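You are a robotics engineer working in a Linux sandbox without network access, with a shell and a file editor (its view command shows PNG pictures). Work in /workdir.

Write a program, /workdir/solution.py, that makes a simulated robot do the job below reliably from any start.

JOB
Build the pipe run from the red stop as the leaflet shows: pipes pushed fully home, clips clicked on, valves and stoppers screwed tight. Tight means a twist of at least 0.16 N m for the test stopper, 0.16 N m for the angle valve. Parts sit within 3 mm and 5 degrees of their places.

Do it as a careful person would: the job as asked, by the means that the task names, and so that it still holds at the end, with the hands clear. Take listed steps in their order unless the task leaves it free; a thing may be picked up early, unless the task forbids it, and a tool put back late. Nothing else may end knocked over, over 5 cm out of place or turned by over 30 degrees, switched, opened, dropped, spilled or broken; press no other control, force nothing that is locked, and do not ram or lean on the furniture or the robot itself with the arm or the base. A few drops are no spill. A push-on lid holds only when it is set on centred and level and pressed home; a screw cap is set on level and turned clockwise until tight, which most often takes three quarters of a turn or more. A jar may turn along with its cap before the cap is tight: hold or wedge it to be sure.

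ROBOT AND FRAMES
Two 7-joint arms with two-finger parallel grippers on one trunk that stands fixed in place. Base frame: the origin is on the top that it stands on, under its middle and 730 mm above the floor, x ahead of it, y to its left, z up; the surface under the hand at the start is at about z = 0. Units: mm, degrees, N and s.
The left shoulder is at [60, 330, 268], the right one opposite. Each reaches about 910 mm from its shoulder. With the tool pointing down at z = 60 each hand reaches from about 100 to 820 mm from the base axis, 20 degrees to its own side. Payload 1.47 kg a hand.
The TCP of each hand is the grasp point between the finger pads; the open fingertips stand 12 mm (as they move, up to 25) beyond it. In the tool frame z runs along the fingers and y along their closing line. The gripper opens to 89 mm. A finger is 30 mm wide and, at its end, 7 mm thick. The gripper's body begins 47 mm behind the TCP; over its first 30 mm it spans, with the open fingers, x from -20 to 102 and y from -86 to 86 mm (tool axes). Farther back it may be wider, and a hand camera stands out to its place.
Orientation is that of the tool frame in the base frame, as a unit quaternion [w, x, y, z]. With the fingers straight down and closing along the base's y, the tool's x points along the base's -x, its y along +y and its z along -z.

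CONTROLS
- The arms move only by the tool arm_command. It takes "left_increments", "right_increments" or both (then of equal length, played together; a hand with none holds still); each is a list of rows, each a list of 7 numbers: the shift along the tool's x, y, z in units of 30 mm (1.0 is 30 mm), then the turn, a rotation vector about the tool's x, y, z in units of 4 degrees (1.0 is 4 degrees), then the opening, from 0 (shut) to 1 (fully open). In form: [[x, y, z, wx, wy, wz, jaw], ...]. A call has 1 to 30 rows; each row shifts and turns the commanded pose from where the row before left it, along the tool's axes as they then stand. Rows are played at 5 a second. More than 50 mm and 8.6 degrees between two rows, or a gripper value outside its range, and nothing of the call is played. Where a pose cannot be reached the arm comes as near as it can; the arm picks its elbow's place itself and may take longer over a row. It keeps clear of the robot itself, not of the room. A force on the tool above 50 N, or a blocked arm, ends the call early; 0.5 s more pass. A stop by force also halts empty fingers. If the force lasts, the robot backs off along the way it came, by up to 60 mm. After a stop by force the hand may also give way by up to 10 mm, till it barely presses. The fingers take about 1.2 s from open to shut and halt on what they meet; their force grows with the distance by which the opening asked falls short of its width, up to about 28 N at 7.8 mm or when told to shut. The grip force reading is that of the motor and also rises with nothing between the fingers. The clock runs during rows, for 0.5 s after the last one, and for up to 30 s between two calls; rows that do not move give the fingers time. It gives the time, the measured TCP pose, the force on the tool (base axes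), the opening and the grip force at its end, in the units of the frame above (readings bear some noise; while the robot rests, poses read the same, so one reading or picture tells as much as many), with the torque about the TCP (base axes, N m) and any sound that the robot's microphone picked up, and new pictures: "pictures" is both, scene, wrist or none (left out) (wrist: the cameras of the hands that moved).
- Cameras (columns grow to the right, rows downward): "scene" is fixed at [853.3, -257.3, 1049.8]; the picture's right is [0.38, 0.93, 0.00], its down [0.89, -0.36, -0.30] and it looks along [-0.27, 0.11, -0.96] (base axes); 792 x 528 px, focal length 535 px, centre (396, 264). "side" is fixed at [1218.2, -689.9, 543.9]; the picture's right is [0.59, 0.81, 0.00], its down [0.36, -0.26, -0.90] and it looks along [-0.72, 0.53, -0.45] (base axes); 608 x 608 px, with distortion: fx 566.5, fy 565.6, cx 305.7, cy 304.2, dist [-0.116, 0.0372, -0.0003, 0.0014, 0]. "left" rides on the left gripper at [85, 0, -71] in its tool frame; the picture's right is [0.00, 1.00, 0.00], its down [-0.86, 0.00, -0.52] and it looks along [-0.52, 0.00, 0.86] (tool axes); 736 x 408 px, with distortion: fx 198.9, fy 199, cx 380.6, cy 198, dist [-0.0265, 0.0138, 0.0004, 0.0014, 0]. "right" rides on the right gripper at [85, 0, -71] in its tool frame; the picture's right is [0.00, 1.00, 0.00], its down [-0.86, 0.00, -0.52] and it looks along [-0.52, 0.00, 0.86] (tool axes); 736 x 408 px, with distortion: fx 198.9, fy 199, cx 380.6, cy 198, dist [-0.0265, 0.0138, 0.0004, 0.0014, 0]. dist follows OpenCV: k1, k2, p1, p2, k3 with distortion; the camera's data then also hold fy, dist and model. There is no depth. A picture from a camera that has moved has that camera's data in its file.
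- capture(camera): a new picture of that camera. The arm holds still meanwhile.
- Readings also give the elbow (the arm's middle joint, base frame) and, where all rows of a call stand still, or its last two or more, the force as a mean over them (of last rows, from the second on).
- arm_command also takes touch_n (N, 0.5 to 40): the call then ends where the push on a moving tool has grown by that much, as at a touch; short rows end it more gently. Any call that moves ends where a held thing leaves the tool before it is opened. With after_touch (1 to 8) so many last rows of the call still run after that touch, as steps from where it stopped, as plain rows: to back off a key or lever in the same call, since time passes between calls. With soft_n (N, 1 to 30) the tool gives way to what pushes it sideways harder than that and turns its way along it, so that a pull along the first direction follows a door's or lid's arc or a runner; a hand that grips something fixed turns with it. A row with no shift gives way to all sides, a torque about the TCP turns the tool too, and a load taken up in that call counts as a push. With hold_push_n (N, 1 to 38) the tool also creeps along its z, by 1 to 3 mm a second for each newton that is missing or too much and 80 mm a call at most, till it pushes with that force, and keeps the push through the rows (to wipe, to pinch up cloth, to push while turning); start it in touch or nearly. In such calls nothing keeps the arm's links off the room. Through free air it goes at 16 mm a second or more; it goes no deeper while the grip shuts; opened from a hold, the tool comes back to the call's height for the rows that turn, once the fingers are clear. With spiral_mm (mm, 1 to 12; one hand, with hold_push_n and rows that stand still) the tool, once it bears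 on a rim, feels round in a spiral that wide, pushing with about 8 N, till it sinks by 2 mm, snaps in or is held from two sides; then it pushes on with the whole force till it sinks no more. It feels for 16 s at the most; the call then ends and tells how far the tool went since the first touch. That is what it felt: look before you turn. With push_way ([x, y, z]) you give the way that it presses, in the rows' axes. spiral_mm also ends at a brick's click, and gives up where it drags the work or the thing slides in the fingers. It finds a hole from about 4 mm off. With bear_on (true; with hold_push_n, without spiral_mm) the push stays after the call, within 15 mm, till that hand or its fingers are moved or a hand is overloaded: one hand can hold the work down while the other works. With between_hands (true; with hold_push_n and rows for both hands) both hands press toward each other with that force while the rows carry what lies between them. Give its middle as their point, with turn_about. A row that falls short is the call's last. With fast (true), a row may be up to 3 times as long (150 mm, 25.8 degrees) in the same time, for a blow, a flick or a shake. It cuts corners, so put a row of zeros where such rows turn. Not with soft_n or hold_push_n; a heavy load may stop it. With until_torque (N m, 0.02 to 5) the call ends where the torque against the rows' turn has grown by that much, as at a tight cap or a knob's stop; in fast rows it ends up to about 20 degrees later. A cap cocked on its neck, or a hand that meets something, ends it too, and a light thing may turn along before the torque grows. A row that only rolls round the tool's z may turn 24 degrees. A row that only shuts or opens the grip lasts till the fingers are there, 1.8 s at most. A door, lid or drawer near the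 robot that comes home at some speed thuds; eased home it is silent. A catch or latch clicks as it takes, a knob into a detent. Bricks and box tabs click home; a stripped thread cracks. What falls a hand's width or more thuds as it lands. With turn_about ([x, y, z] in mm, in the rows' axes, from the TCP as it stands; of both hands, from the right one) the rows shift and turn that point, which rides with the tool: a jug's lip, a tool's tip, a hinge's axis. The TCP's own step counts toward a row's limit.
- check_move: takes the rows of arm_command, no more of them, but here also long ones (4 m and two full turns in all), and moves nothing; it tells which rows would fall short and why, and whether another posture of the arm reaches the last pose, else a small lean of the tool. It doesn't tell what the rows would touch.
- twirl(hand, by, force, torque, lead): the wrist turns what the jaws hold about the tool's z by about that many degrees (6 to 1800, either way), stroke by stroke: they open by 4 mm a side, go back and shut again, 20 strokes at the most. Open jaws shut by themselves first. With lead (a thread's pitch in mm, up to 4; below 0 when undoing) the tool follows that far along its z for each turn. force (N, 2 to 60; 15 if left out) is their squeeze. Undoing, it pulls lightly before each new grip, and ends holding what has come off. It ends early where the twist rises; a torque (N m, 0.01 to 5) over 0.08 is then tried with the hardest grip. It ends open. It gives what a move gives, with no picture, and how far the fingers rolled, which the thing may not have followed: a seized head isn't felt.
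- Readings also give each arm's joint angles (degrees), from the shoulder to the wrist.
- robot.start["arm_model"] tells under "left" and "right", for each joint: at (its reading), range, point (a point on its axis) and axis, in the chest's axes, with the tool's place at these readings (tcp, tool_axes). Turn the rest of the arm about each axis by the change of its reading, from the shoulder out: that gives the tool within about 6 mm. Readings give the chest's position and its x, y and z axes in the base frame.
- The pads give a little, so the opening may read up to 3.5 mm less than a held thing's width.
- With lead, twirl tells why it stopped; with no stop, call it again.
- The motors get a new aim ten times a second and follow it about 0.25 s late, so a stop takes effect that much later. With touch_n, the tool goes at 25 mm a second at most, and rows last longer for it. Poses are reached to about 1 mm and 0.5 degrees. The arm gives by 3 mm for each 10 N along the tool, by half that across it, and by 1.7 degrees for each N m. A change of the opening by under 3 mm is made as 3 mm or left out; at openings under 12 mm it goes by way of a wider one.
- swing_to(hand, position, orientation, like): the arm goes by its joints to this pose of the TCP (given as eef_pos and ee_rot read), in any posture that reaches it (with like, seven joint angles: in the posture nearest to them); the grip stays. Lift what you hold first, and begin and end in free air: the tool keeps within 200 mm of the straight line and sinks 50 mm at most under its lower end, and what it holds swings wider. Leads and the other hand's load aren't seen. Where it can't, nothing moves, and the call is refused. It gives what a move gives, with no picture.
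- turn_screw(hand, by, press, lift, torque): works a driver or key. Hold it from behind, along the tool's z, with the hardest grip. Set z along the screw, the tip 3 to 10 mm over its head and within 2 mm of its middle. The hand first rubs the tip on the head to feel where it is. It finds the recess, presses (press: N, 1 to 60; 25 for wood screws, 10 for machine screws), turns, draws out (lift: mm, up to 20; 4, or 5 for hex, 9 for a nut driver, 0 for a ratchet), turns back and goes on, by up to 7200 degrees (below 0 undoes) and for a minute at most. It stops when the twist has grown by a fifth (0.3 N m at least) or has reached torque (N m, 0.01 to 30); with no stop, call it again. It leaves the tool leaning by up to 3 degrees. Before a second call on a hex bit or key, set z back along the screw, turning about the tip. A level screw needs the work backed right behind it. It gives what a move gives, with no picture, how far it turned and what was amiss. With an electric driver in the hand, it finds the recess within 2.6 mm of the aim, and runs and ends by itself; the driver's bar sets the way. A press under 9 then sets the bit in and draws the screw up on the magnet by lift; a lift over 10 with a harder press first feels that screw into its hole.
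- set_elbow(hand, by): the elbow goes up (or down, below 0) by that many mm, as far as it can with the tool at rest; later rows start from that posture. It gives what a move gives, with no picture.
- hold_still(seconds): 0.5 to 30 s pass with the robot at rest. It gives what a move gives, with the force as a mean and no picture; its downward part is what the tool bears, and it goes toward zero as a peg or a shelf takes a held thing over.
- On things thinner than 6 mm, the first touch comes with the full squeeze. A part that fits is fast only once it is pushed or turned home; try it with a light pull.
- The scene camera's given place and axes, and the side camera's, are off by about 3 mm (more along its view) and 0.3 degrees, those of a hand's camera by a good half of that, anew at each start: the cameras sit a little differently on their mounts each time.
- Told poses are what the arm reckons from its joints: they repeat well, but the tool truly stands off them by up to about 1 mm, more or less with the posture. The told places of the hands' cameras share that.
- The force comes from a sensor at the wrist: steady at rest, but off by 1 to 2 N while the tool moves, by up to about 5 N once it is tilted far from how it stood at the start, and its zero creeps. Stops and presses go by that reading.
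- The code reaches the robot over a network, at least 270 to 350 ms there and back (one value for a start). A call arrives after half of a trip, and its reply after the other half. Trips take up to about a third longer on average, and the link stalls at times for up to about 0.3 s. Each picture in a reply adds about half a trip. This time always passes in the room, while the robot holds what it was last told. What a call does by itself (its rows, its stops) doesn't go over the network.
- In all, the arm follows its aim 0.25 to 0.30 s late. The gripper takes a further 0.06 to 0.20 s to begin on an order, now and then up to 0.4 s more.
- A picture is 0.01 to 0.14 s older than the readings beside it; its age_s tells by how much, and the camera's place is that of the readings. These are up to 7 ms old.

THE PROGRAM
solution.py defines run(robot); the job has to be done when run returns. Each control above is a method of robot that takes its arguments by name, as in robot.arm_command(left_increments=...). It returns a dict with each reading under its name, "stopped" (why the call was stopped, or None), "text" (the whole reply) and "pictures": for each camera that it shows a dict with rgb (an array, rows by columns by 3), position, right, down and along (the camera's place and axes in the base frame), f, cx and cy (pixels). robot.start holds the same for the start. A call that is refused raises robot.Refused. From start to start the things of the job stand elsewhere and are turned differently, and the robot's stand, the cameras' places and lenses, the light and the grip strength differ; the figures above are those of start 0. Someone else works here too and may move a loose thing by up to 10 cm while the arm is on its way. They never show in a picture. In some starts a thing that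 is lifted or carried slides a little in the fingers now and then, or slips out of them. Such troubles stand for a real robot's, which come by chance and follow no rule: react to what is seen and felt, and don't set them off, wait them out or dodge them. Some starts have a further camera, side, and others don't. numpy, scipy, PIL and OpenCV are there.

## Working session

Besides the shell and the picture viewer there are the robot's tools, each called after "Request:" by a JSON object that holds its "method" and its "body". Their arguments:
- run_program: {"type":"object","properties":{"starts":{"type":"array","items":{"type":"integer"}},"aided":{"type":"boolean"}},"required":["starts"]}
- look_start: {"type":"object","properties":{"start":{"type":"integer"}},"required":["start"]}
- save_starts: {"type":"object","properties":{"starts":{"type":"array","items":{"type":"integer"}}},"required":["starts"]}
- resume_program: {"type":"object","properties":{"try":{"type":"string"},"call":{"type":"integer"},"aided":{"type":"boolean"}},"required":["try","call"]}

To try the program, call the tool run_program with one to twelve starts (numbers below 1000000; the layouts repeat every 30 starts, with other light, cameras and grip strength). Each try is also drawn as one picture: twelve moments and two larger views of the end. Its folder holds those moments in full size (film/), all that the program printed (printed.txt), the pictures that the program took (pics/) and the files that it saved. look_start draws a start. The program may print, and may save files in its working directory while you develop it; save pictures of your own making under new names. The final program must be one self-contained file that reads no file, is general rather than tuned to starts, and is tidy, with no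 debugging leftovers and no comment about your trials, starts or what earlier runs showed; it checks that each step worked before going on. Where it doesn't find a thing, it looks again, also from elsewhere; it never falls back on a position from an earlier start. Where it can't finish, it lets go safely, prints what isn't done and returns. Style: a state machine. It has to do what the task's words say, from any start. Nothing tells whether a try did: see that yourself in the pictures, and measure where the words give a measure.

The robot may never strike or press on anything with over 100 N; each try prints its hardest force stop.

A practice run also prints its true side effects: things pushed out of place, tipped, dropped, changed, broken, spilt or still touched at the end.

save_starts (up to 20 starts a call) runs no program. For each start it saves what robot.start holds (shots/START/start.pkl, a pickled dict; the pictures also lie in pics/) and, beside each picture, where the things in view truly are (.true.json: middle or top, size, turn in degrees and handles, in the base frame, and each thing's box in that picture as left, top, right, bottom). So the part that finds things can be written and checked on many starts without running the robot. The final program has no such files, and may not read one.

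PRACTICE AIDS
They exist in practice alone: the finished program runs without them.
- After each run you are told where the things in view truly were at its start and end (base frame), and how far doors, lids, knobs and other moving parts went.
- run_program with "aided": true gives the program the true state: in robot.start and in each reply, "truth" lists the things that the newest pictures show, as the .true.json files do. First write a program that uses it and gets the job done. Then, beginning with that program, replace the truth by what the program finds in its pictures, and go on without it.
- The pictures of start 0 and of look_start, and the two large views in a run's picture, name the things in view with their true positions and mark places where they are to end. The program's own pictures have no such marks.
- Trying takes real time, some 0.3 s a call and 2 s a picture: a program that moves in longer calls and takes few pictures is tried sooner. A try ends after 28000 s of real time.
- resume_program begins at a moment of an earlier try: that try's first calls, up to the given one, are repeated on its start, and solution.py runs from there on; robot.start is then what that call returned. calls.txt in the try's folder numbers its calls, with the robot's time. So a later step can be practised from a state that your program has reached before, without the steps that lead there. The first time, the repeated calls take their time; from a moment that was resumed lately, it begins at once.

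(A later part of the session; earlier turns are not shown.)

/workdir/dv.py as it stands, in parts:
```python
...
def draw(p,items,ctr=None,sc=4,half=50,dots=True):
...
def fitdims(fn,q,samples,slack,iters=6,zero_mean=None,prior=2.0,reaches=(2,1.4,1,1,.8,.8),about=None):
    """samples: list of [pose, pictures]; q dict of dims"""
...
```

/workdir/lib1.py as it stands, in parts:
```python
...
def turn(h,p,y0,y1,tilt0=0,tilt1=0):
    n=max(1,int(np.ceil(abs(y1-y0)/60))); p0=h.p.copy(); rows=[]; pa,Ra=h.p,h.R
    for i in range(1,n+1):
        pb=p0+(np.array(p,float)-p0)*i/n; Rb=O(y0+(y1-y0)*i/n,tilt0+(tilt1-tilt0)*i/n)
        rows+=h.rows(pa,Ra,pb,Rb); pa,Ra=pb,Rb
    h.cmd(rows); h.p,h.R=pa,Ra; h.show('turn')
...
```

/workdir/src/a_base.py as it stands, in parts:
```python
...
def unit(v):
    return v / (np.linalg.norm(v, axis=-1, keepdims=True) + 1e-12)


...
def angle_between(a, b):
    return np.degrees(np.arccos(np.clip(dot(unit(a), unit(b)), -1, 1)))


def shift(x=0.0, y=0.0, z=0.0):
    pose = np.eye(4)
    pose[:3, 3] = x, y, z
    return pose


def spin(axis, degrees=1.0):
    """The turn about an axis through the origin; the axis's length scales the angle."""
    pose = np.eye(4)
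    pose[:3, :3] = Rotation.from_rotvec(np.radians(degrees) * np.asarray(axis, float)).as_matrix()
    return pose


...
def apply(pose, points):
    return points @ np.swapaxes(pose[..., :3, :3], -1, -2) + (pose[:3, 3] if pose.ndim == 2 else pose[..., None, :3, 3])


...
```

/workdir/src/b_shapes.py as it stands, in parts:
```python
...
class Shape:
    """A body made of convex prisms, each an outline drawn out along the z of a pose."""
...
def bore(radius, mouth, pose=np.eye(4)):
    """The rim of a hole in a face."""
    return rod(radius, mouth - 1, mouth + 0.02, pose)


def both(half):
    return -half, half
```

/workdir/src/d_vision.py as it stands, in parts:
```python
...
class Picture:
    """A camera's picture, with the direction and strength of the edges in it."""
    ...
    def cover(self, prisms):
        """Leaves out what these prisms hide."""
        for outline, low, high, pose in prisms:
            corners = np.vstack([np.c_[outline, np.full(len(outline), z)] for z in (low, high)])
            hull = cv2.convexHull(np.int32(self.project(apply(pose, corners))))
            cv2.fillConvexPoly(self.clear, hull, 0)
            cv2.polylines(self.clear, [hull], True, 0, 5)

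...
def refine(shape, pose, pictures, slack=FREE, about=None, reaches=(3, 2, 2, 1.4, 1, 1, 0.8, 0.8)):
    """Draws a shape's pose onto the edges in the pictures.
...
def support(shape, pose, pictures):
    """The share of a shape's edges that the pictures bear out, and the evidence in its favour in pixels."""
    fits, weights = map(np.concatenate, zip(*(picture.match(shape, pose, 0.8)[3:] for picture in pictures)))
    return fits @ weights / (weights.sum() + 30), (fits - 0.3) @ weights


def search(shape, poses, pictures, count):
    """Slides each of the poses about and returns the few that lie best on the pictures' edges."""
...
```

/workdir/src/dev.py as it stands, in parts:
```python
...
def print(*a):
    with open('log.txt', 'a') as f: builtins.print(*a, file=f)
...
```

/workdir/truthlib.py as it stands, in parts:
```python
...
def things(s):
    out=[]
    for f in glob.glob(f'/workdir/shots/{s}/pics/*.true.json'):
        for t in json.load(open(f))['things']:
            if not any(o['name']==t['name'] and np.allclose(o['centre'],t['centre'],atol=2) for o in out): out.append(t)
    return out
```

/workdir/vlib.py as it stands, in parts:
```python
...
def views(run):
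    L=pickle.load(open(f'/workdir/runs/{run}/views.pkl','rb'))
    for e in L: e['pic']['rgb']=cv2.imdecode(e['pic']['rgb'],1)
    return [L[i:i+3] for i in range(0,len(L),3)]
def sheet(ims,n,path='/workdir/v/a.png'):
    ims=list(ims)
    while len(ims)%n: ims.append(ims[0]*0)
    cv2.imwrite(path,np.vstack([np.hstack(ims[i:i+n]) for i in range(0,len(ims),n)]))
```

```bash
cd /workdir && cat dv.py vlib.py truthlib.py geo.py src/dev.py src/t_collect.py; cat /tmp/fing.py; cat pr
```

```text
import sys,os
def build(*mods):
    g={}
    exec(''.join(open(f'/workdir/src/{m}.py').read() for m in mods),g); return g
globals().update(build('a_base','b_shapes','d_vision'))
from vlib import *
def draw(p,items,ctr=None,sc=4,half=50,dots=True):
    if ctr is None: ctr=apply(items[0][1],items[0][0].middle)
    m=p.project(np.array(ctr,float))
    A=np.array([[sc,0,sc*(half-m[0]+.5)-.5],[0,sc,sc*(half-m[1]+.5)-.5]])
    im=cv2.warpAffine(p.rgb[:,:,::-1],A,(int(2*half*sc),int(2*half*sc)),flags=cv2.INTER_CUBIC)
    for shape,pose in items if dots else []:
        P,_,d,f,w=p.match(shape,pose,0.8)
        for q,ff,ww in zip((p.project(P)-m+half)*sc-.5,f,w):
            if ww>0.05 and np.abs(q).max()<3000: cv2.circle(im,(int(q[0]*16),int(q[1]*16)),int(10+sc*2),(0,255,0) if ff>.3 else (255,0,255),-1,cv2.LINE_AA,4)
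    return im
from scipy.spatial import cKDTree
def fitdims(fn,q,samples,slack,iters=6,zero_mean=None,prior=2.0,reaches=(2,1.4,1,1,.8,.8),about=None):
    """samples: list of [pose, pictures]; q dict of dims"""
    names=list(q); q=dict(q); slack=np.array(slack,float)
    for it in range(iters):
        M=fn(**q); tree=cKDTree(M.points); D=[]
        for n in names:
            for eps in (1e-4,-1e-4):
                M2=fn(**{**q,n:q[n]+eps})
                if len(M2.points)==len(M.points): break
            D.append((M2.points-M.points)/eps if len(M2.points)==len(M.points) else 0*M.points)
        D=np.array(D); H=np.eye(len(names))/prior**2; b=np.zeros(len(names)); back=[]
        for s in samples:
            pose,pics=s[:2]
            P,A,d,f,w=map(np.concatenate,zip(*[p.match(M,pose,reaches[min(it,len(reaches)-1)]) for p in pics]))
            i=tree.query(apply(inv(pose),P))[1]; Al=A@pose[:3,:3]
            Jq=np.einsum('knj,nj->nk',D[:,i],Al); Jp=np.c_[Al,np.radians(np.cross(M.points[i]-M.middle,Al))]*slack; W=f*w/4
            Hp=inv((Jp.T*W)@Jp+np.eye(6)); C=(Jq.T*W)@Jp; bp=(Jp.T*W)@d
            H+=(Jq.T*W)@Jq-C@Hp@C.T; b+=(Jq.T*W)@d-C@Hp@bp; back.append((Hp,C,bp))
        if zero_mean is not None:
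            m=np.mean([s[0][:3,3]+(slack*(Hp@bp))[:3] for s,(Hp,C,bp) in zip(samples,back)],0); G=np.mean([-(slack[:,None]*(Hp@C.T))[:3] for Hp,C,bp in back],0)
            H+=zero_mean*G.T@G; b+=-zero_mean*G.T@m
        dq=np.linalg.solve(H,b)
        for n,x in zip(names,dq): q[n]+=x
        for s,(Hp,C,bp) in zip(samples,back):
            st=slack*(Hp@(bp-C.T@dq)); s[0]=s[0]@shift(*M.middle)@shift(*st[:3])@spin(st[3:])@shift(*-M.middle)
    M=fn(**q); sd=np.sqrt(np.diag(inv(H)))
    print({n:(round(float(q[n]),2)) for n in names},'sd',sd.round(2),'support %.3f'%np.mean([support(M,*s[:2])[0] for s in samples]))
    return q
import pickle,cv2,json,numpy as np,glob
def loadpic(p):
    j=json.load(open(p+'.json')); c={k:(np.array(v) if isinstance(v,list) else v) for k,v in j.items()}; c['rgb']=np.ascontiguousarray(cv2.imread(p+'.png')[:,:,::-1]); return c
def views(run):
    L=pickle.load(open(f'/workdir/runs/{run}/views.pkl','rb'))
    for e in L: e['pic']['rgb']=cv2.imdecode(e['pic']['rgb'],1)
    return [L[i:i+3] for i in range(0,len(L),3)]
def sheet(ims,n,path='/workdir/v/a.png'):
    ims=list(ims)
    while len(ims)%n: ims.append(ims[0]*0)
    cv2.imwrite(path,np.vstack([np.hstack(ims[i:i+n]) for i in range(0,len(ims),n)]))
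import json,glob,numpy as np
def things(s):
    out=[]
    for f in glob.glob(f'/workdir/shots/{s}/pics/*.true.json'):
        for t in json.load(open(f))['things']:
            if not any(o['name']==t['name'] and np.allclose(o['centre'],t['centre'],atol=2) for o in out): out.append(t)
    return out
import numpy as np, cv2, pickle
from lib0 import *
def project(c,P):
    P=np.asarray(P,float); d=P-c['position']
    z=d@c['along']; x=d@c['right']/z; y=d@c['down']/z
    if 'dist' in c:
        k1,k2,p1,p2,k3=c['dist']; r=x*x+y*y; s=1+r*(k1+r*(k2+r*k3))
        x,y=x*s+2*p1*x*y+p2*(r+2*x*x), y*s+p1*(r+2*y*y)+2*p2*x*y
    return np.stack([c['cx']+c['f']*x,c['cy']+c.get('fy',c['f'])*y],-1)
def ortho(c,cx,cy,z,half=40,sc=6,yaw=0,grid=10):
    n=int(2*half*sc); a=(np.arange(n)+.5)/sc-half
    U,V=np.meshgrid(a,-a)
    R=rot('z',yaw)
    P=np.stack([U,V,0*U],-1)@R.T+[cx,cy,z]
    uv=project(c,P).astype(np.float32)-0.5
    im=cv2.remap(c['rgb'][:,:,::-1],uv[...,0],uv[...,1],cv2.INTER_CUBIC)
    if grid:
        o=im.copy()
        for g in range(-half//grid*grid,half+1,grid):
            k=int((g+half)*sc); cv2.line(o,(k,0),(k,n),(255,255,0) if g else (0,0,255),1); cv2.line(o,(0,k),(n,k),(255,255,0) if g else (0,0,255),1)
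        im=cv2.addWeighted(im,.7,o,.3,0)
    return im
def L(run,n): return pickle.load(open(f'runs/{run}/{n}.pkl','rb'))


import pickle, builtins
def print(*a):
    with open('log.txt', 'a') as f: builtins.print(*a, file=f)
def show(a, tag=''):
    r = a.readings; p = a.pose(); w, f, bend, roll = a.posture(p)
    extra = [l for l in r['text'].split('\n') if not l.startswith(('left_', 'right_', 'chest', 'time_s', 'left joints', 'right joints'))]
    print(a.name[0], tag, np.round(a.aim[:3, 3], 1), '->', p[:3, 3], 'a%.1f' % np.linalg.norm(turn_of(inv(a.aim) @ p)), 'F', a.force(), 'M', a.read('moment'), 'gap', a.gap(),
          'J', np.round(a.read('joint angles')).astype(int), '(%d %d)' % (bend, roll), 't', r['time_s'], ' | '.join(extra))
def truth(a, *names):
    T = [t for t in a.robot.capture(camera='scene')['truth'] if any(n in t['name'] for n in names)]
    for t in T: print('   T', t['name'], t['centre'], t['yaw'], t['tilt'], t['foot_top_z'])
    return T
def U(a): return np.array([np.cos(np.radians(a)), np.sin(np.radians(a)), 0])
def arms(robot):
    rd = dict(robot.start)
    if 'arm_model' not in robot.start: robot.start['arm_model'] = {h: {'point': [[60, s * 330, 0]]} for h, s in (('left', 1), ('right', -1))}
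    return Arm(robot, 'left', rd), Arm(robot, 'right', rd)
def frame(z, x, origin):
    P = np.eye(4); P[:3, :3] = np.c_[x, np.cross(z, x), z]; P[:3, 3] = origin; return P
def snap(a, name):
    q = a.robot.capture(camera=a.name); pickle.dump(q['pictures'][a.name], open(name + '.pkl', 'wb'))
def low(T, gap):
    t = fingertip(gap); return apply(T, np.array([[x, y, t] for x in (-15, 15) for y in (-gap / 2 - 7, gap / 2 + 7)]))[:, 2].min()
def pad(): pass


def park(a):
    P = placed(spin(Z, -40 * -a.side) @ DOWN, [330, 540 * a.side, 330])
    q = np.roll(Rotation.from_matrix(P[:3, :3]).as_quat(), 1)
    a.call('swing_to', hand=a.name, position=P[:3, 3].tolist(), orientation=q.tolist(), like=[60, -60, -60, 125, -45, 100, 0]); a.aim = a.pose(); show(a, 'park'); print(a.read('elbow'))
def run(robot):
    l, r = arms(robot)
    for a in (l, r): park(a)
    T = robot.capture(camera='scene')['truth']
    if 'side' in robot.start['pictures']: robot.capture(camera='side')
    y0 = np.mean([t['centre'][1] for t in T if 'copper' in t['name']])
    T = [t for t in T if any(k in t['name'] for k in ('brass', 'clip', 'valve', 'stopper'))]
    T += [dict(name='rail', centre=[465, y0 + d, 25]) for d in (-190, 170)] + [dict(name='pipe', centre=[560, y0, 27])]
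    log = []
    for a in (l, r):
        q = robot.check_move(**{a.name + '_increments': [[5, 0, 0, 0, 0, 0, 1], [25, 0, 0, 0, 0, 0, 1], [-30, 0, 0, 0, 0, 0, 1]]}); print({k: v for k, v in q.items() if k != 'truth'})
        q = robot.check_move(**{a.name + '_increments': [[5, 0, 0, 0, 0, 0, 1], [0, 0, 3, 0, 0, 20, 1]]}); print({k: v for k, v in q.items() if k != 'truth'})
        mine = sorted([t for t in T if (t['centre'][1] > 0) == (a is l)], key=lambda t: -abs(t['centre'][1]))
        for t in mine:
            c = np.array(t['centre'], float); az = bearing(c - a.shoulder)
            if c[0] < 440: az = -90 * a.side if (c[1] - 330 * a.side) * a.side < 0 else 80 * a.side
            for k, d in enumerate(((-75, 70), (-25, 0), (-75, -70))):
                P = placed(spin(Z, az) @ DOWN, [c[0], c[1], 88]) @ shift(*d, 0)
                try: a.travel(P, 120 if k == 0 else 0)
                except Setback as e: print('SETBACK', e)
                show(a, t['name'][-5:])
                q = robot.capture(camera=a.name)
                pic = dict(q['pictures'][a.name]); pic['rgb'] = cv2.imencode('.png', pic['rgb'])[1]
                log.append(dict(target=t, pic=pic, truth=q['truth'], pose=a.pose(), hand=a.name, gap=a.gap()))
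        a.nudge(Z * 100); park(a)
    pickle.dump(log, open('views.pkl', 'wb'))
import sys; sys.path.insert(0,'/workdir')
from dv import *
al=unit(np.array([-.5173,0,.8558])); dn=np.cross(al,Y)
def toolpic(c):
    c=dict(c,position=[85,0,-71],right=Y,down=dn,along=al); return Picture(c)
pics=[]
for s in range(30):
    S=pickle.load(open(f'shots/{s}/start.pkl','rb'))
    for h in('left','right'): pics.append(toolpic(S['pictures'][h]))
def model(w,g,tip):
    return Shape(*[b for s in(-1,1) for b in (box((-w,-w+.01),(s*g,s*(g+.01)),(-22,8)),box((-12,11),(s*g,s*(g+.01)),(tip-.01,tip)))])
q=dict(w=15.58,g=45.12,tip=11.05)
M=model(**q); R=(5,4,3,2,1.4,1,1)
S=[[refine(M,np.eye(4),[p],(3,3,3,0,0,0),np.eye(4),R),[p]] for p in pics]

o=np.array([x[0][:3,3] for x in S]); print(o.mean(0),o.std(0),np.abs(o).max(0), np.round(sorted(support(M,*s)[0] for s in S)[:8],2))
for run in sorted(glob.glob('runs/02[78]*')):
    V=[e for g in views(run[5:]) for e in g]
    for h in('left','right'):
        o=np.array([refine(M,np.eye(4),[toolpic(e['pic'])],(3,3,3,0,0,0),np.eye(4),R)[:3,3] for e in V if e['hand']==h])
        print(run,h,o.mean(0).round(2),o.std(0).round(2),'start',S[2*int(run.split('t')[-1])+(h=='right')][0][:3,3].round(2))
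#!/bin/bash
d=runs/${2:-$(ls runs | tail -1)}
cat $d/log.txt | sed 's/the force on the tool changed by as much as was asked.*got/TOUCH/; s/ (right hand)//; s/ (left hand)//; s/  */ /g' | cut -c1-${1:-300}
```

View /workdir/start0/pics/000_scene.png

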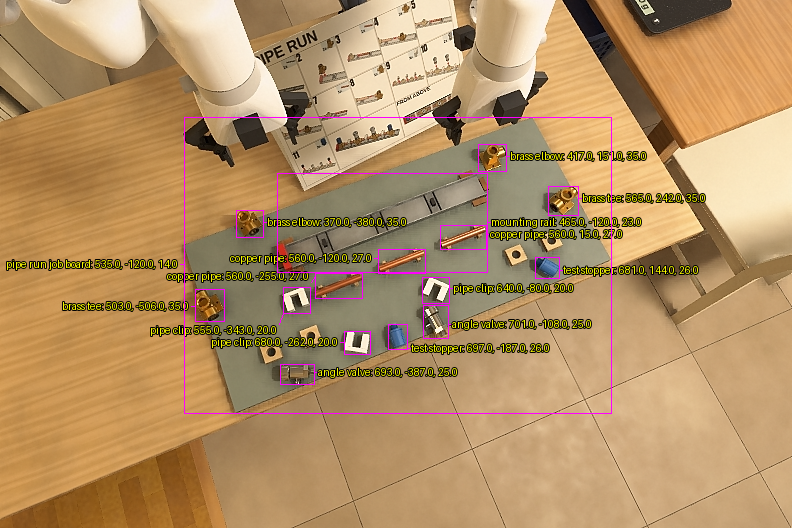

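```bash
cd /workdir && ls runs runs/028_start5 runs/028_start5/pics | head -80; python3 -c "
from truthlib import *
for t in things(5): print({k:v for k,v in t.items() if k!='box'})
"; cat mdl.py | head -50
```

```text
runs:
002_start1
004_start1
005_start1
006_start1
007_start1
008_start1
009_start1
010_start1
011_start1
012_start1
013_start1
014_start1
015_start1
016_start1
017_start10
017_start9
018_start10
018_start9
019_start1
020_start1
021_start1
022_start1
023_start1
024_start1
025_start1
026_start1
027_start2
027_start22
028_start13
028_start14
028_start24
028_start26
028_start29
028_start5

runs/028_start5:
calls.txt
film
film.png
log.txt
pics
printed.txt
solution.py
views.pkl

runs/028_start5/pics:
000_left.json
000_left.png
000_right.json
000_right.png
000_scene.json
000_scene.png
000_side.json
000_side.png
004_scene.json
004_scene.png
005_side.json
005_side.png
009_left.json
009_left.png
012_left.json
012_left.png
014_left.json
014_left.png
017_left.json
017_left.png
020_left.json
020_left.png
022_left.json
022_left.png
025_left.json
025_left.png
027_left.json
027_left.png
030_left.json
030_left.png
032_left.json
032_left.png
035_left.json
{'name': 'brass elbow', 'centre': [394.0, -391.0, 35.0], 'size': [48.0, 44.0, 46.0], 'yaw': -85.0, 'tilt': 0, 'foot_top_z': [12.0, 58.0]}
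{'name': 'copper pipe', 'centre': [560.0, -205.0, 27.0], 'size': [95.0, 15.0, 15.0], 'yaw': 90.0, 'tilt': 4, 'foot_top_z': [19.0, 34.0]}
{'name': 'brass tee', 'centre': [575.0, -336.0, 35.0], 'size': [60.0, 44.0, 46.0], 'yaw': -92.0, 'tilt': 0, 'foot_top_z': [12.0, 58.0]}
{'name': 'copper pipe', 'centre': [560.0, -70.0, 27.0], 'size': [95.0, 15.0, 15.0], 'yaw': 90.0, 'tilt': 4, 'foot_top_z': [19.0, 34.0]}
{'name': 'brass tee', 'centre': [677.0, 311.0, 35.0], 'size': [60.0, 44.0, 46.0], 'yaw': 93.0, 'tilt': 0, 'foot_top_z': [12.0, 58.0]}
{'name': 'copper pipe', 'centre': [560.0, 65.0, 27.0], 'size': [95.0, 15.0, 15.0], 'yaw': 90.0, 'tilt': 4, 'foot_top_z': [19.0, 34.0]}
{'name': 'brass elbow', 'centre': [425.0, 205.0, 35.0], 'size': [48.0, 44.0, 46.0], 'yaw': 34.0, 'tilt': 0, 'foot_top_z': [12.0, 58.0]}
{'name': 'pipe clip', 'centre': [643.0, -188.0, 20.0], 'size': [16.0, 43.0, 36.0], 'yaw': 24.0, 'tilt': 90, 'foot_top_z': [12.0, 28.0]}
{'name': 'pipe clip', 'centre': [678.0, 34.0, 20.0], 'size': [16.0, 43.0, 36.0], 'yaw': -128.0, 'tilt': 90, 'foot_top_z': [12.0, 28.0]}
{'name': 'pipe clip', 'centre': [644.0, 188.0, 20.0], 'size': [16.0, 43.0, 36.0], 'yaw': -112.0, 'tilt': 90, 'foot_top_z': [12.0, 28.0]}
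{'name': 'test stopper', 'centre': [699.0, -353.0, 26.0], 'size': [29.0, 29.0, 44.0], 'yaw': -121.0, 'tilt': 92, 'foot_top_z': [8.0, 44.0]}
{'name': 'angle valve', 'centre': [642.0, -235.0, 25.0], 'size': [30.0, 37.0, 62.0], 'yaw': 75.0, 'tilt': 87, 'foot_top_z': [2.0, 47.0]}
{'name': 'angle valve', 'centre': [443.0, 337.0, 20.0], 'size': [30.0, 37.0, 62.0], 'yaw': 52.0, 'tilt': 66, 'foot_top_z': [-11.0, 51.0]}
{'name': 'test stopper', 'centre': [585.0, 190.0, 26.0], 'size': [29.0, 29.0, 44.0], 'yaw': 24.0, 'tilt': 92, 'foot_top_z': [8.0, 44.0]}
{'name': 'mounting rail', 'centre': [465.0, -70.0, 23.0], 'size': [444.0, 54.0, 22.0], 'yaw': 90.0, 'tilt': 0, 'foot_top_z': [12.0, 34.0]}
{'name': 'pipe run job board', 'centre': [535.0, -70.0, 14.0], 'size': [800.0, 360.0, 28.0], 'yaw': 90.0, 'tilt': 0, 'foot_top_z': [0.0, 28.0]}
import numpy as np, cv2
from geo import *
AX={'z':np.eye(3),'x':np.array([[0,0,1.],[1,0,0],[0,1,0]]),'y':np.array([[0,1.,0],[0,0,1],[1,0,0]])}
class Prism:
    def __init__(s,outline,lo,hi,axis='z',at=(0,0,0),smooth=False):
        o=np.array(outline,float); n=len(o); F=AX[axis]; at=np.array(at,float)
        e=np.roll(o,-1,0)-o; N=np.c_[e[:,1],-e[:,0],np.zeros(n)]; N/=np.linalg.norm(N,axis=1)[:,None]
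        a=np.c_[o,np.full(n,lo)]; b=np.c_[o,np.full(n,hi)]; up=np.tile([0,0,1.],(n,1))
        A=np.vstack([a,b,a]); B=np.vstack([np.roll(a,-1,0),np.roll(b,-1,0),b])
        n1=np.vstack([N,N,N]); n2=np.vstack([-up,up,np.roll(N,1,0)]); sharp=np.r_[np.ones(2*n,bool),np.full(n,not smooth)]
        Ln=np.linalg.norm(B-A,axis=1); k=np.maximum(1,np.round(Ln/1.5)).astype(int); i=np.repeat(np.arange(3*n),k)
        t=np.concatenate([(np.arange(m)+.5)/m for m in k])
        s.P=(A[i]+(B-A)[i]*t[:,None])@F.T+at; s.T=((B-A)/Ln[:,None])[i]@F.T; s.n1=n1[i]@F.T; s.n2=n2[i]@F.T; s.sharp=sharp[i]
        s.N=np.vstack([N,[[0,0,-1],[0,0,1]]])@F.T; s.D=np.einsum('ij,ij->i',s.N,np.vstack([a,a[:1],b[:1]])@F.T+at)
        s.V=np.vstack([a,b])@F.T+at
    def span(s,P,d,shrink):
        den=d@s.N.T; num=s.D-shrink-P@s.N.T; den=np.where(np.abs(den)<1e-9,1e-9,den); t=num/den
        return np.where(den<0,t,-np.inf).max(1),np.where(den>0,t,np.inf).min(1)
def box(x0,x1,y0,y1,z0,z1): return Prism([(x0,y0),(x1,y0),(x1,y1),(x0,y1)],z0,z1)
def cyl(r,lo,hi,axis='z',at=(0,0,0),n=36,ph=0):
    a=(np.arange(n)+ph)*2*np.pi/n
    return Prism(np.c_[np.cos(a),np.sin(a)]*r,lo,hi,axis,at,n>8)
class Model:
    def __init__(s,solids):
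        s.solids=solids
        for k in('P','T','n1','n2','sharp','V'): setattr(s,k,np.concatenate([getattr(o,k) for o in solids]))
    def edges(s,eye):
        v=eye-s.P; f1=np.einsum('ij,ij->i',s.n1,v)>0; f2=np.einsum('ij,ij->i',s.n2,v)>0
        k=(f1^f2)|(f1&f2&s.sharp)
        P,T,v,rim=s.P[k],s.T[k],v[k],(f1^f2)[k]; v=v/np.linalg.norm(v,axis=1)[:,None]
        out=np.cross(T,v); out/=np.linalg.norm(out,axis=1)[:,None]+1e-9; out*=np.sign(np.einsum('ij,ij->i',out,s.n1[k]+s.n2[k]))[:,None]
        seen=np.ones(len(P),bool); outer=rim.copy()
        for o in s.solids:
            a,b=o.span(P,v,0.1); seen&=~((b>a)&(b>0))
            a,b=o.span(P+out*0.6,v,0); outer&=~(b>a)
        return P[seen],T[seen],out[seen],outer[seen]
def draw(c,M,R,t,sc=6,half=65,ctr=None):
    P,T,o,outer=M.edges(R.T@(c['position']-t)); uv=project(c,P@R.T+t)
    m=(uv.min(0)+uv.max(0))/2 if ctr is None else project(c,ctr)
    A=np.array([[sc,0,sc*(half-m[0]+.5)-.5],[0,sc,sc*(half-m[1]+.5)-.5]])
    im=cv2.warpAffine(c['rgb'][:,:,::-1],A,(int(2*half*sc),int(2*half*sc)),flags=cv2.INTER_CUBIC)
    for p,ou in zip((uv-m+half)*sc-.5,outer): cv2.circle(im,(int(p[0]*16),int(p[1]*16)),18,(0,255,0) if ou else (255,0,255),-1,cv2.LINE_AA,4)
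    return im
def sample(im,uv):
    uv=(uv-0.5).astype(np.float32); sh=uv.shape[:-1]
    if uv.ndim==2: uv=uv[None]
    return cv2.remap(im,uv[...,0],uv[...,1],cv2.INTER_LINEAR,borderMode=cv2.BORDER_REPLICATE).reshape(*sh,-1)
def score(c,M,R,t):
    if 'lab' not in c: c['lab']=cv2.cvtColor(cv2.GaussianBlur(c['rgb'].astype(np.float32)/255,(0,0),.6),cv2.COLOR_RGB2Lab)
    P,T,o,outer=M.edges(R.T@(c['position']-t)); W=P@R.T+t; uv=project(c,W); tg=project(c,W+T@R.T*.5)-uv
```

```bash
cd /workdir && cat > /tmp/s1.py <<'E'
import sys; sys.path.insert(0,'/workdir')
from dv import *
G=views('028_start5')
ims=[]
for g in G:
    t=g[0]['target']; print(t['name'],t['centre'])
for k in (0,1,2,3,4,5):
    g=G[k]; t=g[0]['target']
    for e in g: ims.append(draw(Picture(e['pic']),[],t['centre'],sc=3,half=45,dots=False))
sheet(ims,6)
E
python3 /tmp/s1.py
```

```text
angle valve [443.0, 337.0, 20.0]
brass tee [677.0, 311.0, 35.0]
brass elbow [425.0, 205.0, 35.0]
test stopper [585.0, 190.0, 26.0]
pipe clip [644.0, 188.0, 20.0]
rail [465, np.float64(100.0), 25]
pipe clip [678.0, 34.0, 20.0]
brass elbow [394.0, -391.0, 35.0]
test stopper [699.0, -353.0, 26.0]
brass tee [575.0, -336.0, 35.0]
rail [465, np.float64(-260.0), 25]
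angle valve [642.0, -235.0, 25.0]
pipe clip [643.0, -188.0, 20.0]
pipe [560, np.float64(-70.0), 27]
```

View /workdir/v/a.png

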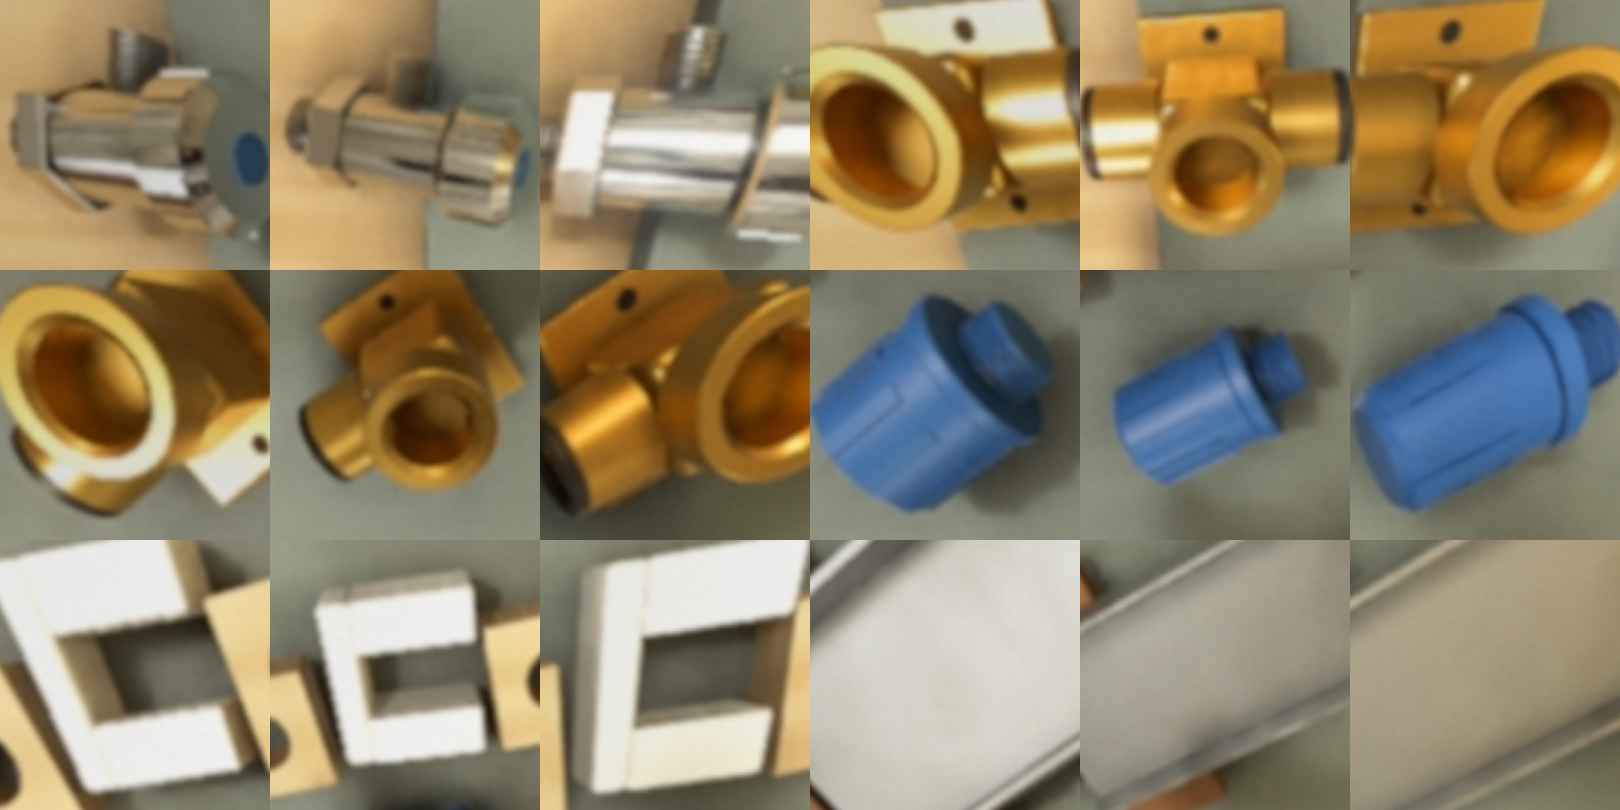

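```bash
cd /workdir && cat > models0.py <<'E'
from dv import *
ALONG_X=spin(Y,90); ALONG_Y=spin(X,-90)
def fitting(ends,px=18,py=22,pz=3,bw=11,bz=33,rr=13.4,top=46,br=8.5,sr=11,sz=20.3,sl=30,hy=16.5,hr=2,col=27):
    P=[box(both(px),both(py),(0,pz)),box(both(bw),both(bw),(pz-1,bz)),rod(rr,bz,top),bore(br,top)]
    P+=[bore(hr,pz,shift(0,y)) for y in both(hy)]
    for e in ends:
        A=shift(0,0,sz)@spin(Y,90*e)
        P+=[rod(sr,0,sl,A),bore(7.7,sl,A)]
    return Shape(*P)
def tee(**k): return fitting((-1,1),**k)
def elbow(**k): return fitting((1,),**k)
def clip(w=8,b=21.5,h=36,s=8.3,k=28):
    return Shape(box(both(w),both(b),(k,h)),*[box(both(w),(e*s,e*b),(0,k+1)) for e in (-1,1)])
def valve(tr=7.2,t1=11.6,hx=15,h1=19.4,br=11.9,b1=47.5,hr=15,top=62,nr=5,nz=34,nl=22,ph=0,ch=2,cr=13,dr=4,nozzle=True):
    P=[rod(tr,0,t1+1),rod(hx,t1,h1,spin(Z,ph),6),rod(br,h1-1,b1+1),rod(hr,b1,top-ch),rod(cr,top-ch-1,top),bore(dr,top)]
    if nozzle: P+=[rod(nr,0,nl,shift(0,0,nz)@spin(Y,90))]
    return Shape(*P)
def stopper(tr=7.2,t1=11,fr=14.5,f1=15,br=13.5,top=44,ch=2,cr=11.5):
    return Shape(rod(tr,0,t1+1),rod(fr,t1,f1),rod(br,f1-1,top-ch),rod(cr,top-ch-1,top))
def centred(shape,turn,c): return shift(*c)@turn@shift(*-shape.middle)
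def fib(n):
    k=np.arange(n)+.5; z=1-2*k/n; a=k*2.39996; r=np.sqrt(1-z*z); return np.c_[r*np.cos(a),r*np.sin(a),z]
def handcam(e,base='given'):
    c=dict(e['pic']); return Picture(c)
E
cat > /tmp/s2.py <<'E'
import sys,time; sys.path.insert(0,'/workdir')
from models0 import *
import pickle
M=dict(tee=tee(),elbow=elbow(),clip=clip(),valve=valve(nozzle=False),stopper=stopper())
out=[]; rng=np.random.default_rng(0)
for run in sorted(glob.glob('runs/02[78]*'))[:3]:
    for g in views(run[5:]):
        t=g[0]['target']; k=t['name'].split()[-1]
        if k not in M: continue
        c=[x for x in g[1]['truth'] if x['name']==t['name']]; c=min(c,key=lambda x:np.linalg.norm(np.subtract(x['centre'],t['centre']))) if c else t
        if np.linalg.norm(np.subtract(c['centre'],t['centre']))>10: print('moved'); continue
        pics=[Picture(e['pic']) for e in g]; S=M[k]; t0=time.time()
        base=np.eye(4) if k in('tee','elbow') else spin(Y,90)
        c0=np.array(c['centre'])+rng.uniform(-1,1,3)*(8,8,3)
        poses=[centred(S,spin(Z,a)@base,c0) for a in range(0,360,15)]
        C=search(S,poses,pics,4); t1=time.time()
        R=[refine(S,p,pics) for p in C]; sc=[support(S,p,pics) for p in R]; b=int(np.argmax([s[1] for s in sc]))
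        print(run[5:],k,c['tilt'],'err',np.round(apply(R[b],S.middle)-c['centre'],1),'tilt %.0f'%angle_between(R[b][:3,2],Z),b,' '.join('%.2f/%.0f'%s for s in sc),'t %.2f %.2f'%(t1-t0,time.time()-t1))
E
python3 /tmp/s2.py
```

```text
027_start2 valve 97 err [3.5 0.7 0.4] tilt 94 0 0.30/6 0.14/-260 0.17/-216 0.11/-346 t 0.09 0.14
027_start2 tee 0 err [ 0.   0.4 -0.2] tilt 1 1 0.41/336 0.41/336 0.39/291 0.39/291 t 0.22 0.33
027_start2 clip 90 err [ 0.2  1.2 -0.1] tilt 92 0 0.55/470 0.39/172 0.55/470 0.38/159 t 0.06 0.09
027_start2 elbow 0 err [-0.1 -0.2 -0.4] tilt 1 1 0.44/365 0.44/369 0.24/-146 0.25/-119 t 0.15 0.21
027_start2 clip 90 err [ 0.8  1.  -0.5] tilt 90 0 0.55/488 0.55/487 0.40/204 0.34/80 t 0.07 0.10
027_start2 stopper 92 err [0.3 1.1 0.5] tilt 91 0 0.44/182 0.28/-17 0.23/-79 0.19/-134 t 0.07 0.10
027_start2 stopper 92 err [-0.4 -0.3  1.2] tilt 90 0 0.37/102 0.22/-81 0.37/95 0.20/-111 t 0.07 0.10
027_start2 elbow 0 err [ 0.1 -0.7  1.1] tilt 1 0 0.45/380 0.39/207 0.45/378 0.27/-76 t 0.13 0.20
027_start2 valve 87 err [-3.7 -6.4  2.8] tilt 88 0 0.19/-185 0.18/-187 0.16/-243 0.11/-322 t 0.10 0.15
027_start2 tee 0 err [-0.4 -0.6  0.9] tilt 0 2 0.41/331 0.41/331 0.41/343 0.41/343 t 0.20 0.30
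027_start2 clip 90 err [-0.9 -0.2  0.7] tilt 92 0 0.56/545 0.44/290 0.56/545 0.26/-78 t 0.06 0.09
027_start22 tee 20 err [ 0.1  3.4 -2.1] tilt 2 0 0.15/-381 0.15/-381 0.15/-435 0.15/-435 t 0.19 0.31
027_start22 valve 105 err [ 2.2 -1.6 -0.3] tilt 96 1 0.17/-237 0.23/-110 0.12/-319 0.13/-305 t 0.10 0.15
027_start22 stopper 92 err [ 0.8 -1.1  0.6] tilt 91 0 0.44/181 0.44/179 0.41/138 0.19/-127 t 0.07 0.11
027_start22 elbow 0 err [ 0.2 -0.2 -0.3] tilt 1 0 0.42/303 0.42/294 0.22/-196 0.23/-184 t 0.17 0.20
027_start22 clip 90 err [ 0.1 -0.6 -0.4] tilt 89 1 0.58/540 0.58/540 0.38/176 0.32/47 t 0.06 0.10
027_start22 tee 0 err [-1.3 -0.1  0.7] tilt 1 2 0.41/340 0.41/340 0.41/342 0.41/342 t 0.15 0.27
027_start22 valve 87 err [-1.5 -2.8  2.2] tilt 86 0 0.31/23 0.20/-158 0.13/-295 0.16/-223 t 0.07 0.12
moved
027_start22 stopper 92 err [-1.   0.4  1.6] tilt 88 0 0.41/147 0.25/-50 0.26/-35 0.38/117 t 0.07 0.11
027_start22 clip 90 err [-0.9 -0.5  1. ] tilt 91 0 0.60/623 0.48/376 0.18/-232 0.23/-123 t 0.07 0.09
027_start22 clip 90 err [-0.3  0.2  1. ] tilt 91 0 0.50/401 0.50/397 0.31/32 0.34/87 t 0.06 0.09
028_start13 tee 0 err [ 2.1 -0.4  2.8] tilt 0 1 0.41/329 0.41/329 0.35/145 0.35/145 t 0.20 0.30
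028_start13 elbow 31 err [-3.5  1.3 -8. ] tilt 2 0 0.14/-376 0.13/-416 0.13/-411 0.14/-409 t 0.13 0.20
028_start13 valve 87 err [-1.4 -2.3  2.7] tilt 87 0 0.25/-83 0.15/-256 0.13/-323 0.13/-296 t 0.10 0.14
028_start13 stopper 92 err [ 2.5 -0.2  3.3] tilt 89 0 0.46/214 0.25/-51 0.41/149 0.24/-64 t 0.07 0.09
028_start13 clip 90 err [ 1.4 -0.7  2.9] tilt 91 2 0.58/597 0.39/189 0.58/599 0.26/-75 t 0.06 0.09
028_start13 stopper 90 err [ 1.2  1.3 -1.3] tilt 89 1 0.35/72 0.35/72 0.21/-102 0.24/-66 t 0.07 0.10
028_start13 tee 0 err [ 1.1  1.3 -1.6] tilt 1 1 0.36/200 0.36/200 0.23/-215 0.23/-215 t 0.22 0.36
moved
028_start13 valve 87 err [ 3.6 -1.5 -1.2] tilt 87 0 0.22/-143 0.16/-244 0.12/-297 0.11/-327 t 0.10 0.16
028_start13 clip 90 err [ 1.4  1.7 -2.1] tilt 89 0 0.53/469 0.33/82 0.48/364 0.25/-101 t 0.07 0.10
028_start13 clip 90 err [ 0.5  1.7 -2.2] tilt 92 0 0.60/559 0.44/251 0.60/559 0.15/-265 t 0.07 0.09
```

```bash
cd /workdir && cat >> models0.py <<'E'
AL=unit(np.array([-.5173,0,.8558])); DN=np.cross(AL,Y)
FING=Shape(*[b for s in(-1,1) for b in (box((-15.58,-15.57),(s*45.12,s*45.13),(-22,8)),box((-12,11),(s*45.12,s*45.13),(11.04,11.05)))])
def offset_of(c):
    p=Picture(dict(c,position=[85,0,-71],right=Y,down=DN,along=AL))
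    return refine(FING,np.eye(4),[p],(3,3,3,0,0,0),np.eye(4),(5,4,3,2,1.4,1,1))[:3,3]
RUNS=[r[5:] for r in sorted(glob.glob('runs/02[78]*'))]
def dataset(run):
    G=views(run); V=[e for g in G for e in g]
    for h in('left','right'):
        o=np.median([offset_of(e['pic']) for e in V if e['hand']==h][::3],0)-(-.12,.06,.41)
        for e in V:
            if e['hand']==h: e['off']=o
    return G
def cam(e,base='given',cal=True):
    c=dict(e['pic']); T=e['pose']; o=e['off']*cal
    if base=='given': c['position']=np.array(c['position'])-T[:3,:3]@o
    else: c.update(position=apply(T,np.array([85,0,-71])-o),right=T[:3,:3]@Y,down=T[:3,:3]@DN,along=T[:3,:3]@AL)
    p=Picture(c)
    p.cover([(o_,l,h,T@P) for o_,l,h,P in [box(both(16),(s*44,s*60),(-25,12)) for s in(-1,1)]+[box(both(20),(s*40,s*86),(-60,-18)) for s in(-1,1)]])
    return p
E
cat > /tmp/s3.py <<'E'
import sys,time; sys.path.insert(0,'/workdir')
from models0 import *
import pickle
M=dict(tee=tee(),elbow=elbow(),clip=clip(),valve=valve(nozzle=False),stopper=stopper())
out=[]; rng=np.random.default_rng(0)
for run in RUNS:
    for g in dataset(run):
        t=g[0]['target']; k=t['name'].split()[-1]
        if k not in M: continue
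        c=[x for x in g[1]['truth'] if x['name']==t['name']]; c=min(c,key=lambda x:np.linalg.norm(np.subtract(x['centre'],t['centre']))) if c else t
        if np.linalg.norm(np.subtract(c['centre'],t['centre']))>10: continue
        pics=[cam(e) for e in g]; S=M[k]
        base=np.eye(4) if k in('tee','elbow') else spin(Y,90)
        poses=[centred(S,spin(Z,a)@base,c['centre']) for a in range(0,360,15)]
        C=search(S,poses,pics,3)
        R=[refine(S,p,pics) for p in C]; sc=[support(S,p,pics) for p in R]; b=int(np.argmax([s[1] for s in sc])); P=R[b]
        row=[]
        for base,cal in(('given',0),('given',1),('told',1)):
            pp=[cam(e,base,cal) for e in g]; Q=refine(S,P,pp); row.append(np.r_[apply(Q,S.middle)-c['centre'],support(S,Q,pp)[0]])
        for e in g: e['truth']=None
        out.append(dict(run=run,kind=k,truth=c,pose=P,g=g,row=np.array(row)))
pickle.dump(out,open('/tmp/fits.pkl','wb'))
for k in('tee','elbow','clip','stopper'):
    A=np.array([o['row'] for o in out if o['kind']==k and o['truth']['tilt'] in(0,90,92)])
    print(k,len(A)); print(np.c_[A.mean(0),A.std(0)].round(3))
E
time python3 /tmp/s3.py
```

```text
tee 14
[[-7.800e-02  1.800e-02  1.570e-01  3.990e-01  1.174e+00  1.284e+00
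   1.765e+00  3.200e-02]
 [-8.400e-02 -1.660e-01  2.810e-01  4.110e-01  5.690e-01  5.670e-01
   3.820e-01  2.400e-02]
 [-1.000e-03 -2.500e-01  8.800e-02  4.100e-01  4.330e-01  3.660e-01
   3.440e-01  2.400e-02]]
elbow 12
[[-0.537 -0.185 -0.008  0.414  1.427  0.934  1.763  0.045]
 [-0.464 -0.073  0.352  0.429  0.765  0.522  0.362  0.021]
 [-0.243 -0.063  0.096  0.437  0.503  0.516  0.414  0.015]]
clip 24
[[ 0.096  0.196  0.049  0.565  1.219  1.463  1.958  0.028]
 [-0.032  0.026  0.279  0.565  0.567  0.618  0.401  0.028]
 [ 0.014 -0.091  0.08   0.567  0.477  0.578  0.43   0.033]]
stopper 15
[[ 0.215 -0.004  0.895  0.424  1.027  1.28   1.413  0.03 ]
 [ 0.002  0.039  0.797  0.426  0.712  0.667  0.377  0.029]
 [ 0.074 -0.075  0.712  0.421  0.505  0.61   0.471  0.032]]
real	1m26.339s
user	1m39.373s
sys	0m2.601s
```

```bash
cd /workdir && cat > /tmp/s4.py <<'E'
import sys,time; sys.path.insert(0,'/workdir')
from models0 import *
import pickle,inspect
np.set_printoptions(suppress=True,linewidth=200)
O=pickle.load(open('/tmp/fits.pkl','rb'))
def defaults(f,skip=()): return {k:v.default for k,v in inspect.signature(f).parameters.items() if v.default is not inspect._empty and k not in skip}
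ims=[]
for k,fn,q in (('tee',tee,defaults(fitting,('top',))),('elbow',elbow,defaults(fitting,('top','col'))),('clip',clip,defaults(clip)),('stopper',stopper,defaults(stopper))):
    q.pop('col',0)
    S=[[o['pose'],[cam(e,'told') for e in o['g']]] for o in O if o['kind']==k and o['truth']['tilt'] in(0,90,92)][:12]
    for s in S: s[0]=refine(fn(**q),s[0],s[1])
    q=fitdims(fn,q,S,FREE); M=fn(**q)
    for s in S[:2]:
        ims+=[draw(p,[(M,s[0])],sc=3,half=60) for p in s[1][:2]]
sheet(ims,4)
E
time python3 /tmp/s4.py
```

```text
{'px': 17.75, 'py': 21.6, 'pz': 3.88, 'bw': 11.25, 'bz': 33.19, 'rr': 13.41, 'br': 8.09, 'sr': 11.28, 'sz': 20.06, 'sl': 29.94, 'hy': 17.02, 'hr': 1.91} sd [0.06 0.04 0.15 0.07 0.23 0.03 0.07 0.05 0.11 0.04 0.13 0.09] support 0.458
{'px': 17.77, 'py': 21.67, 'pz': 3.5, 'bw': 11.22, 'bz': 33.75, 'rr': 13.47, 'br': 8.07, 'sr': 11.28, 'sz': 20.0, 'sl': 29.86, 'hy': 16.87, 'hr': 1.88} sd [0.05 0.04 0.15 0.06 0.22 0.03 0.07 0.06 0.15 0.07 0.14 0.1 ] support 0.477
{'w': 7.17, 'b': 21.49, 'h': 35.75, 's': 8.49, 'k': 28.01} sd [0.08 0.03 0.07 0.04 0.08] support 0.633
{'tr': 7.49, 't1': 9.92, 'fr': 14.24, 'f1': 14.76, 'br': 13.79, 'top': 43.84, 'ch': 1.76, 'cr': 11.33} sd [0.1  0.11 0.09 0.13 0.05 0.11 0.12 0.21] support 0.514
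real	0m13.206s
user	0m14.687s
sys	0m0.650s
```

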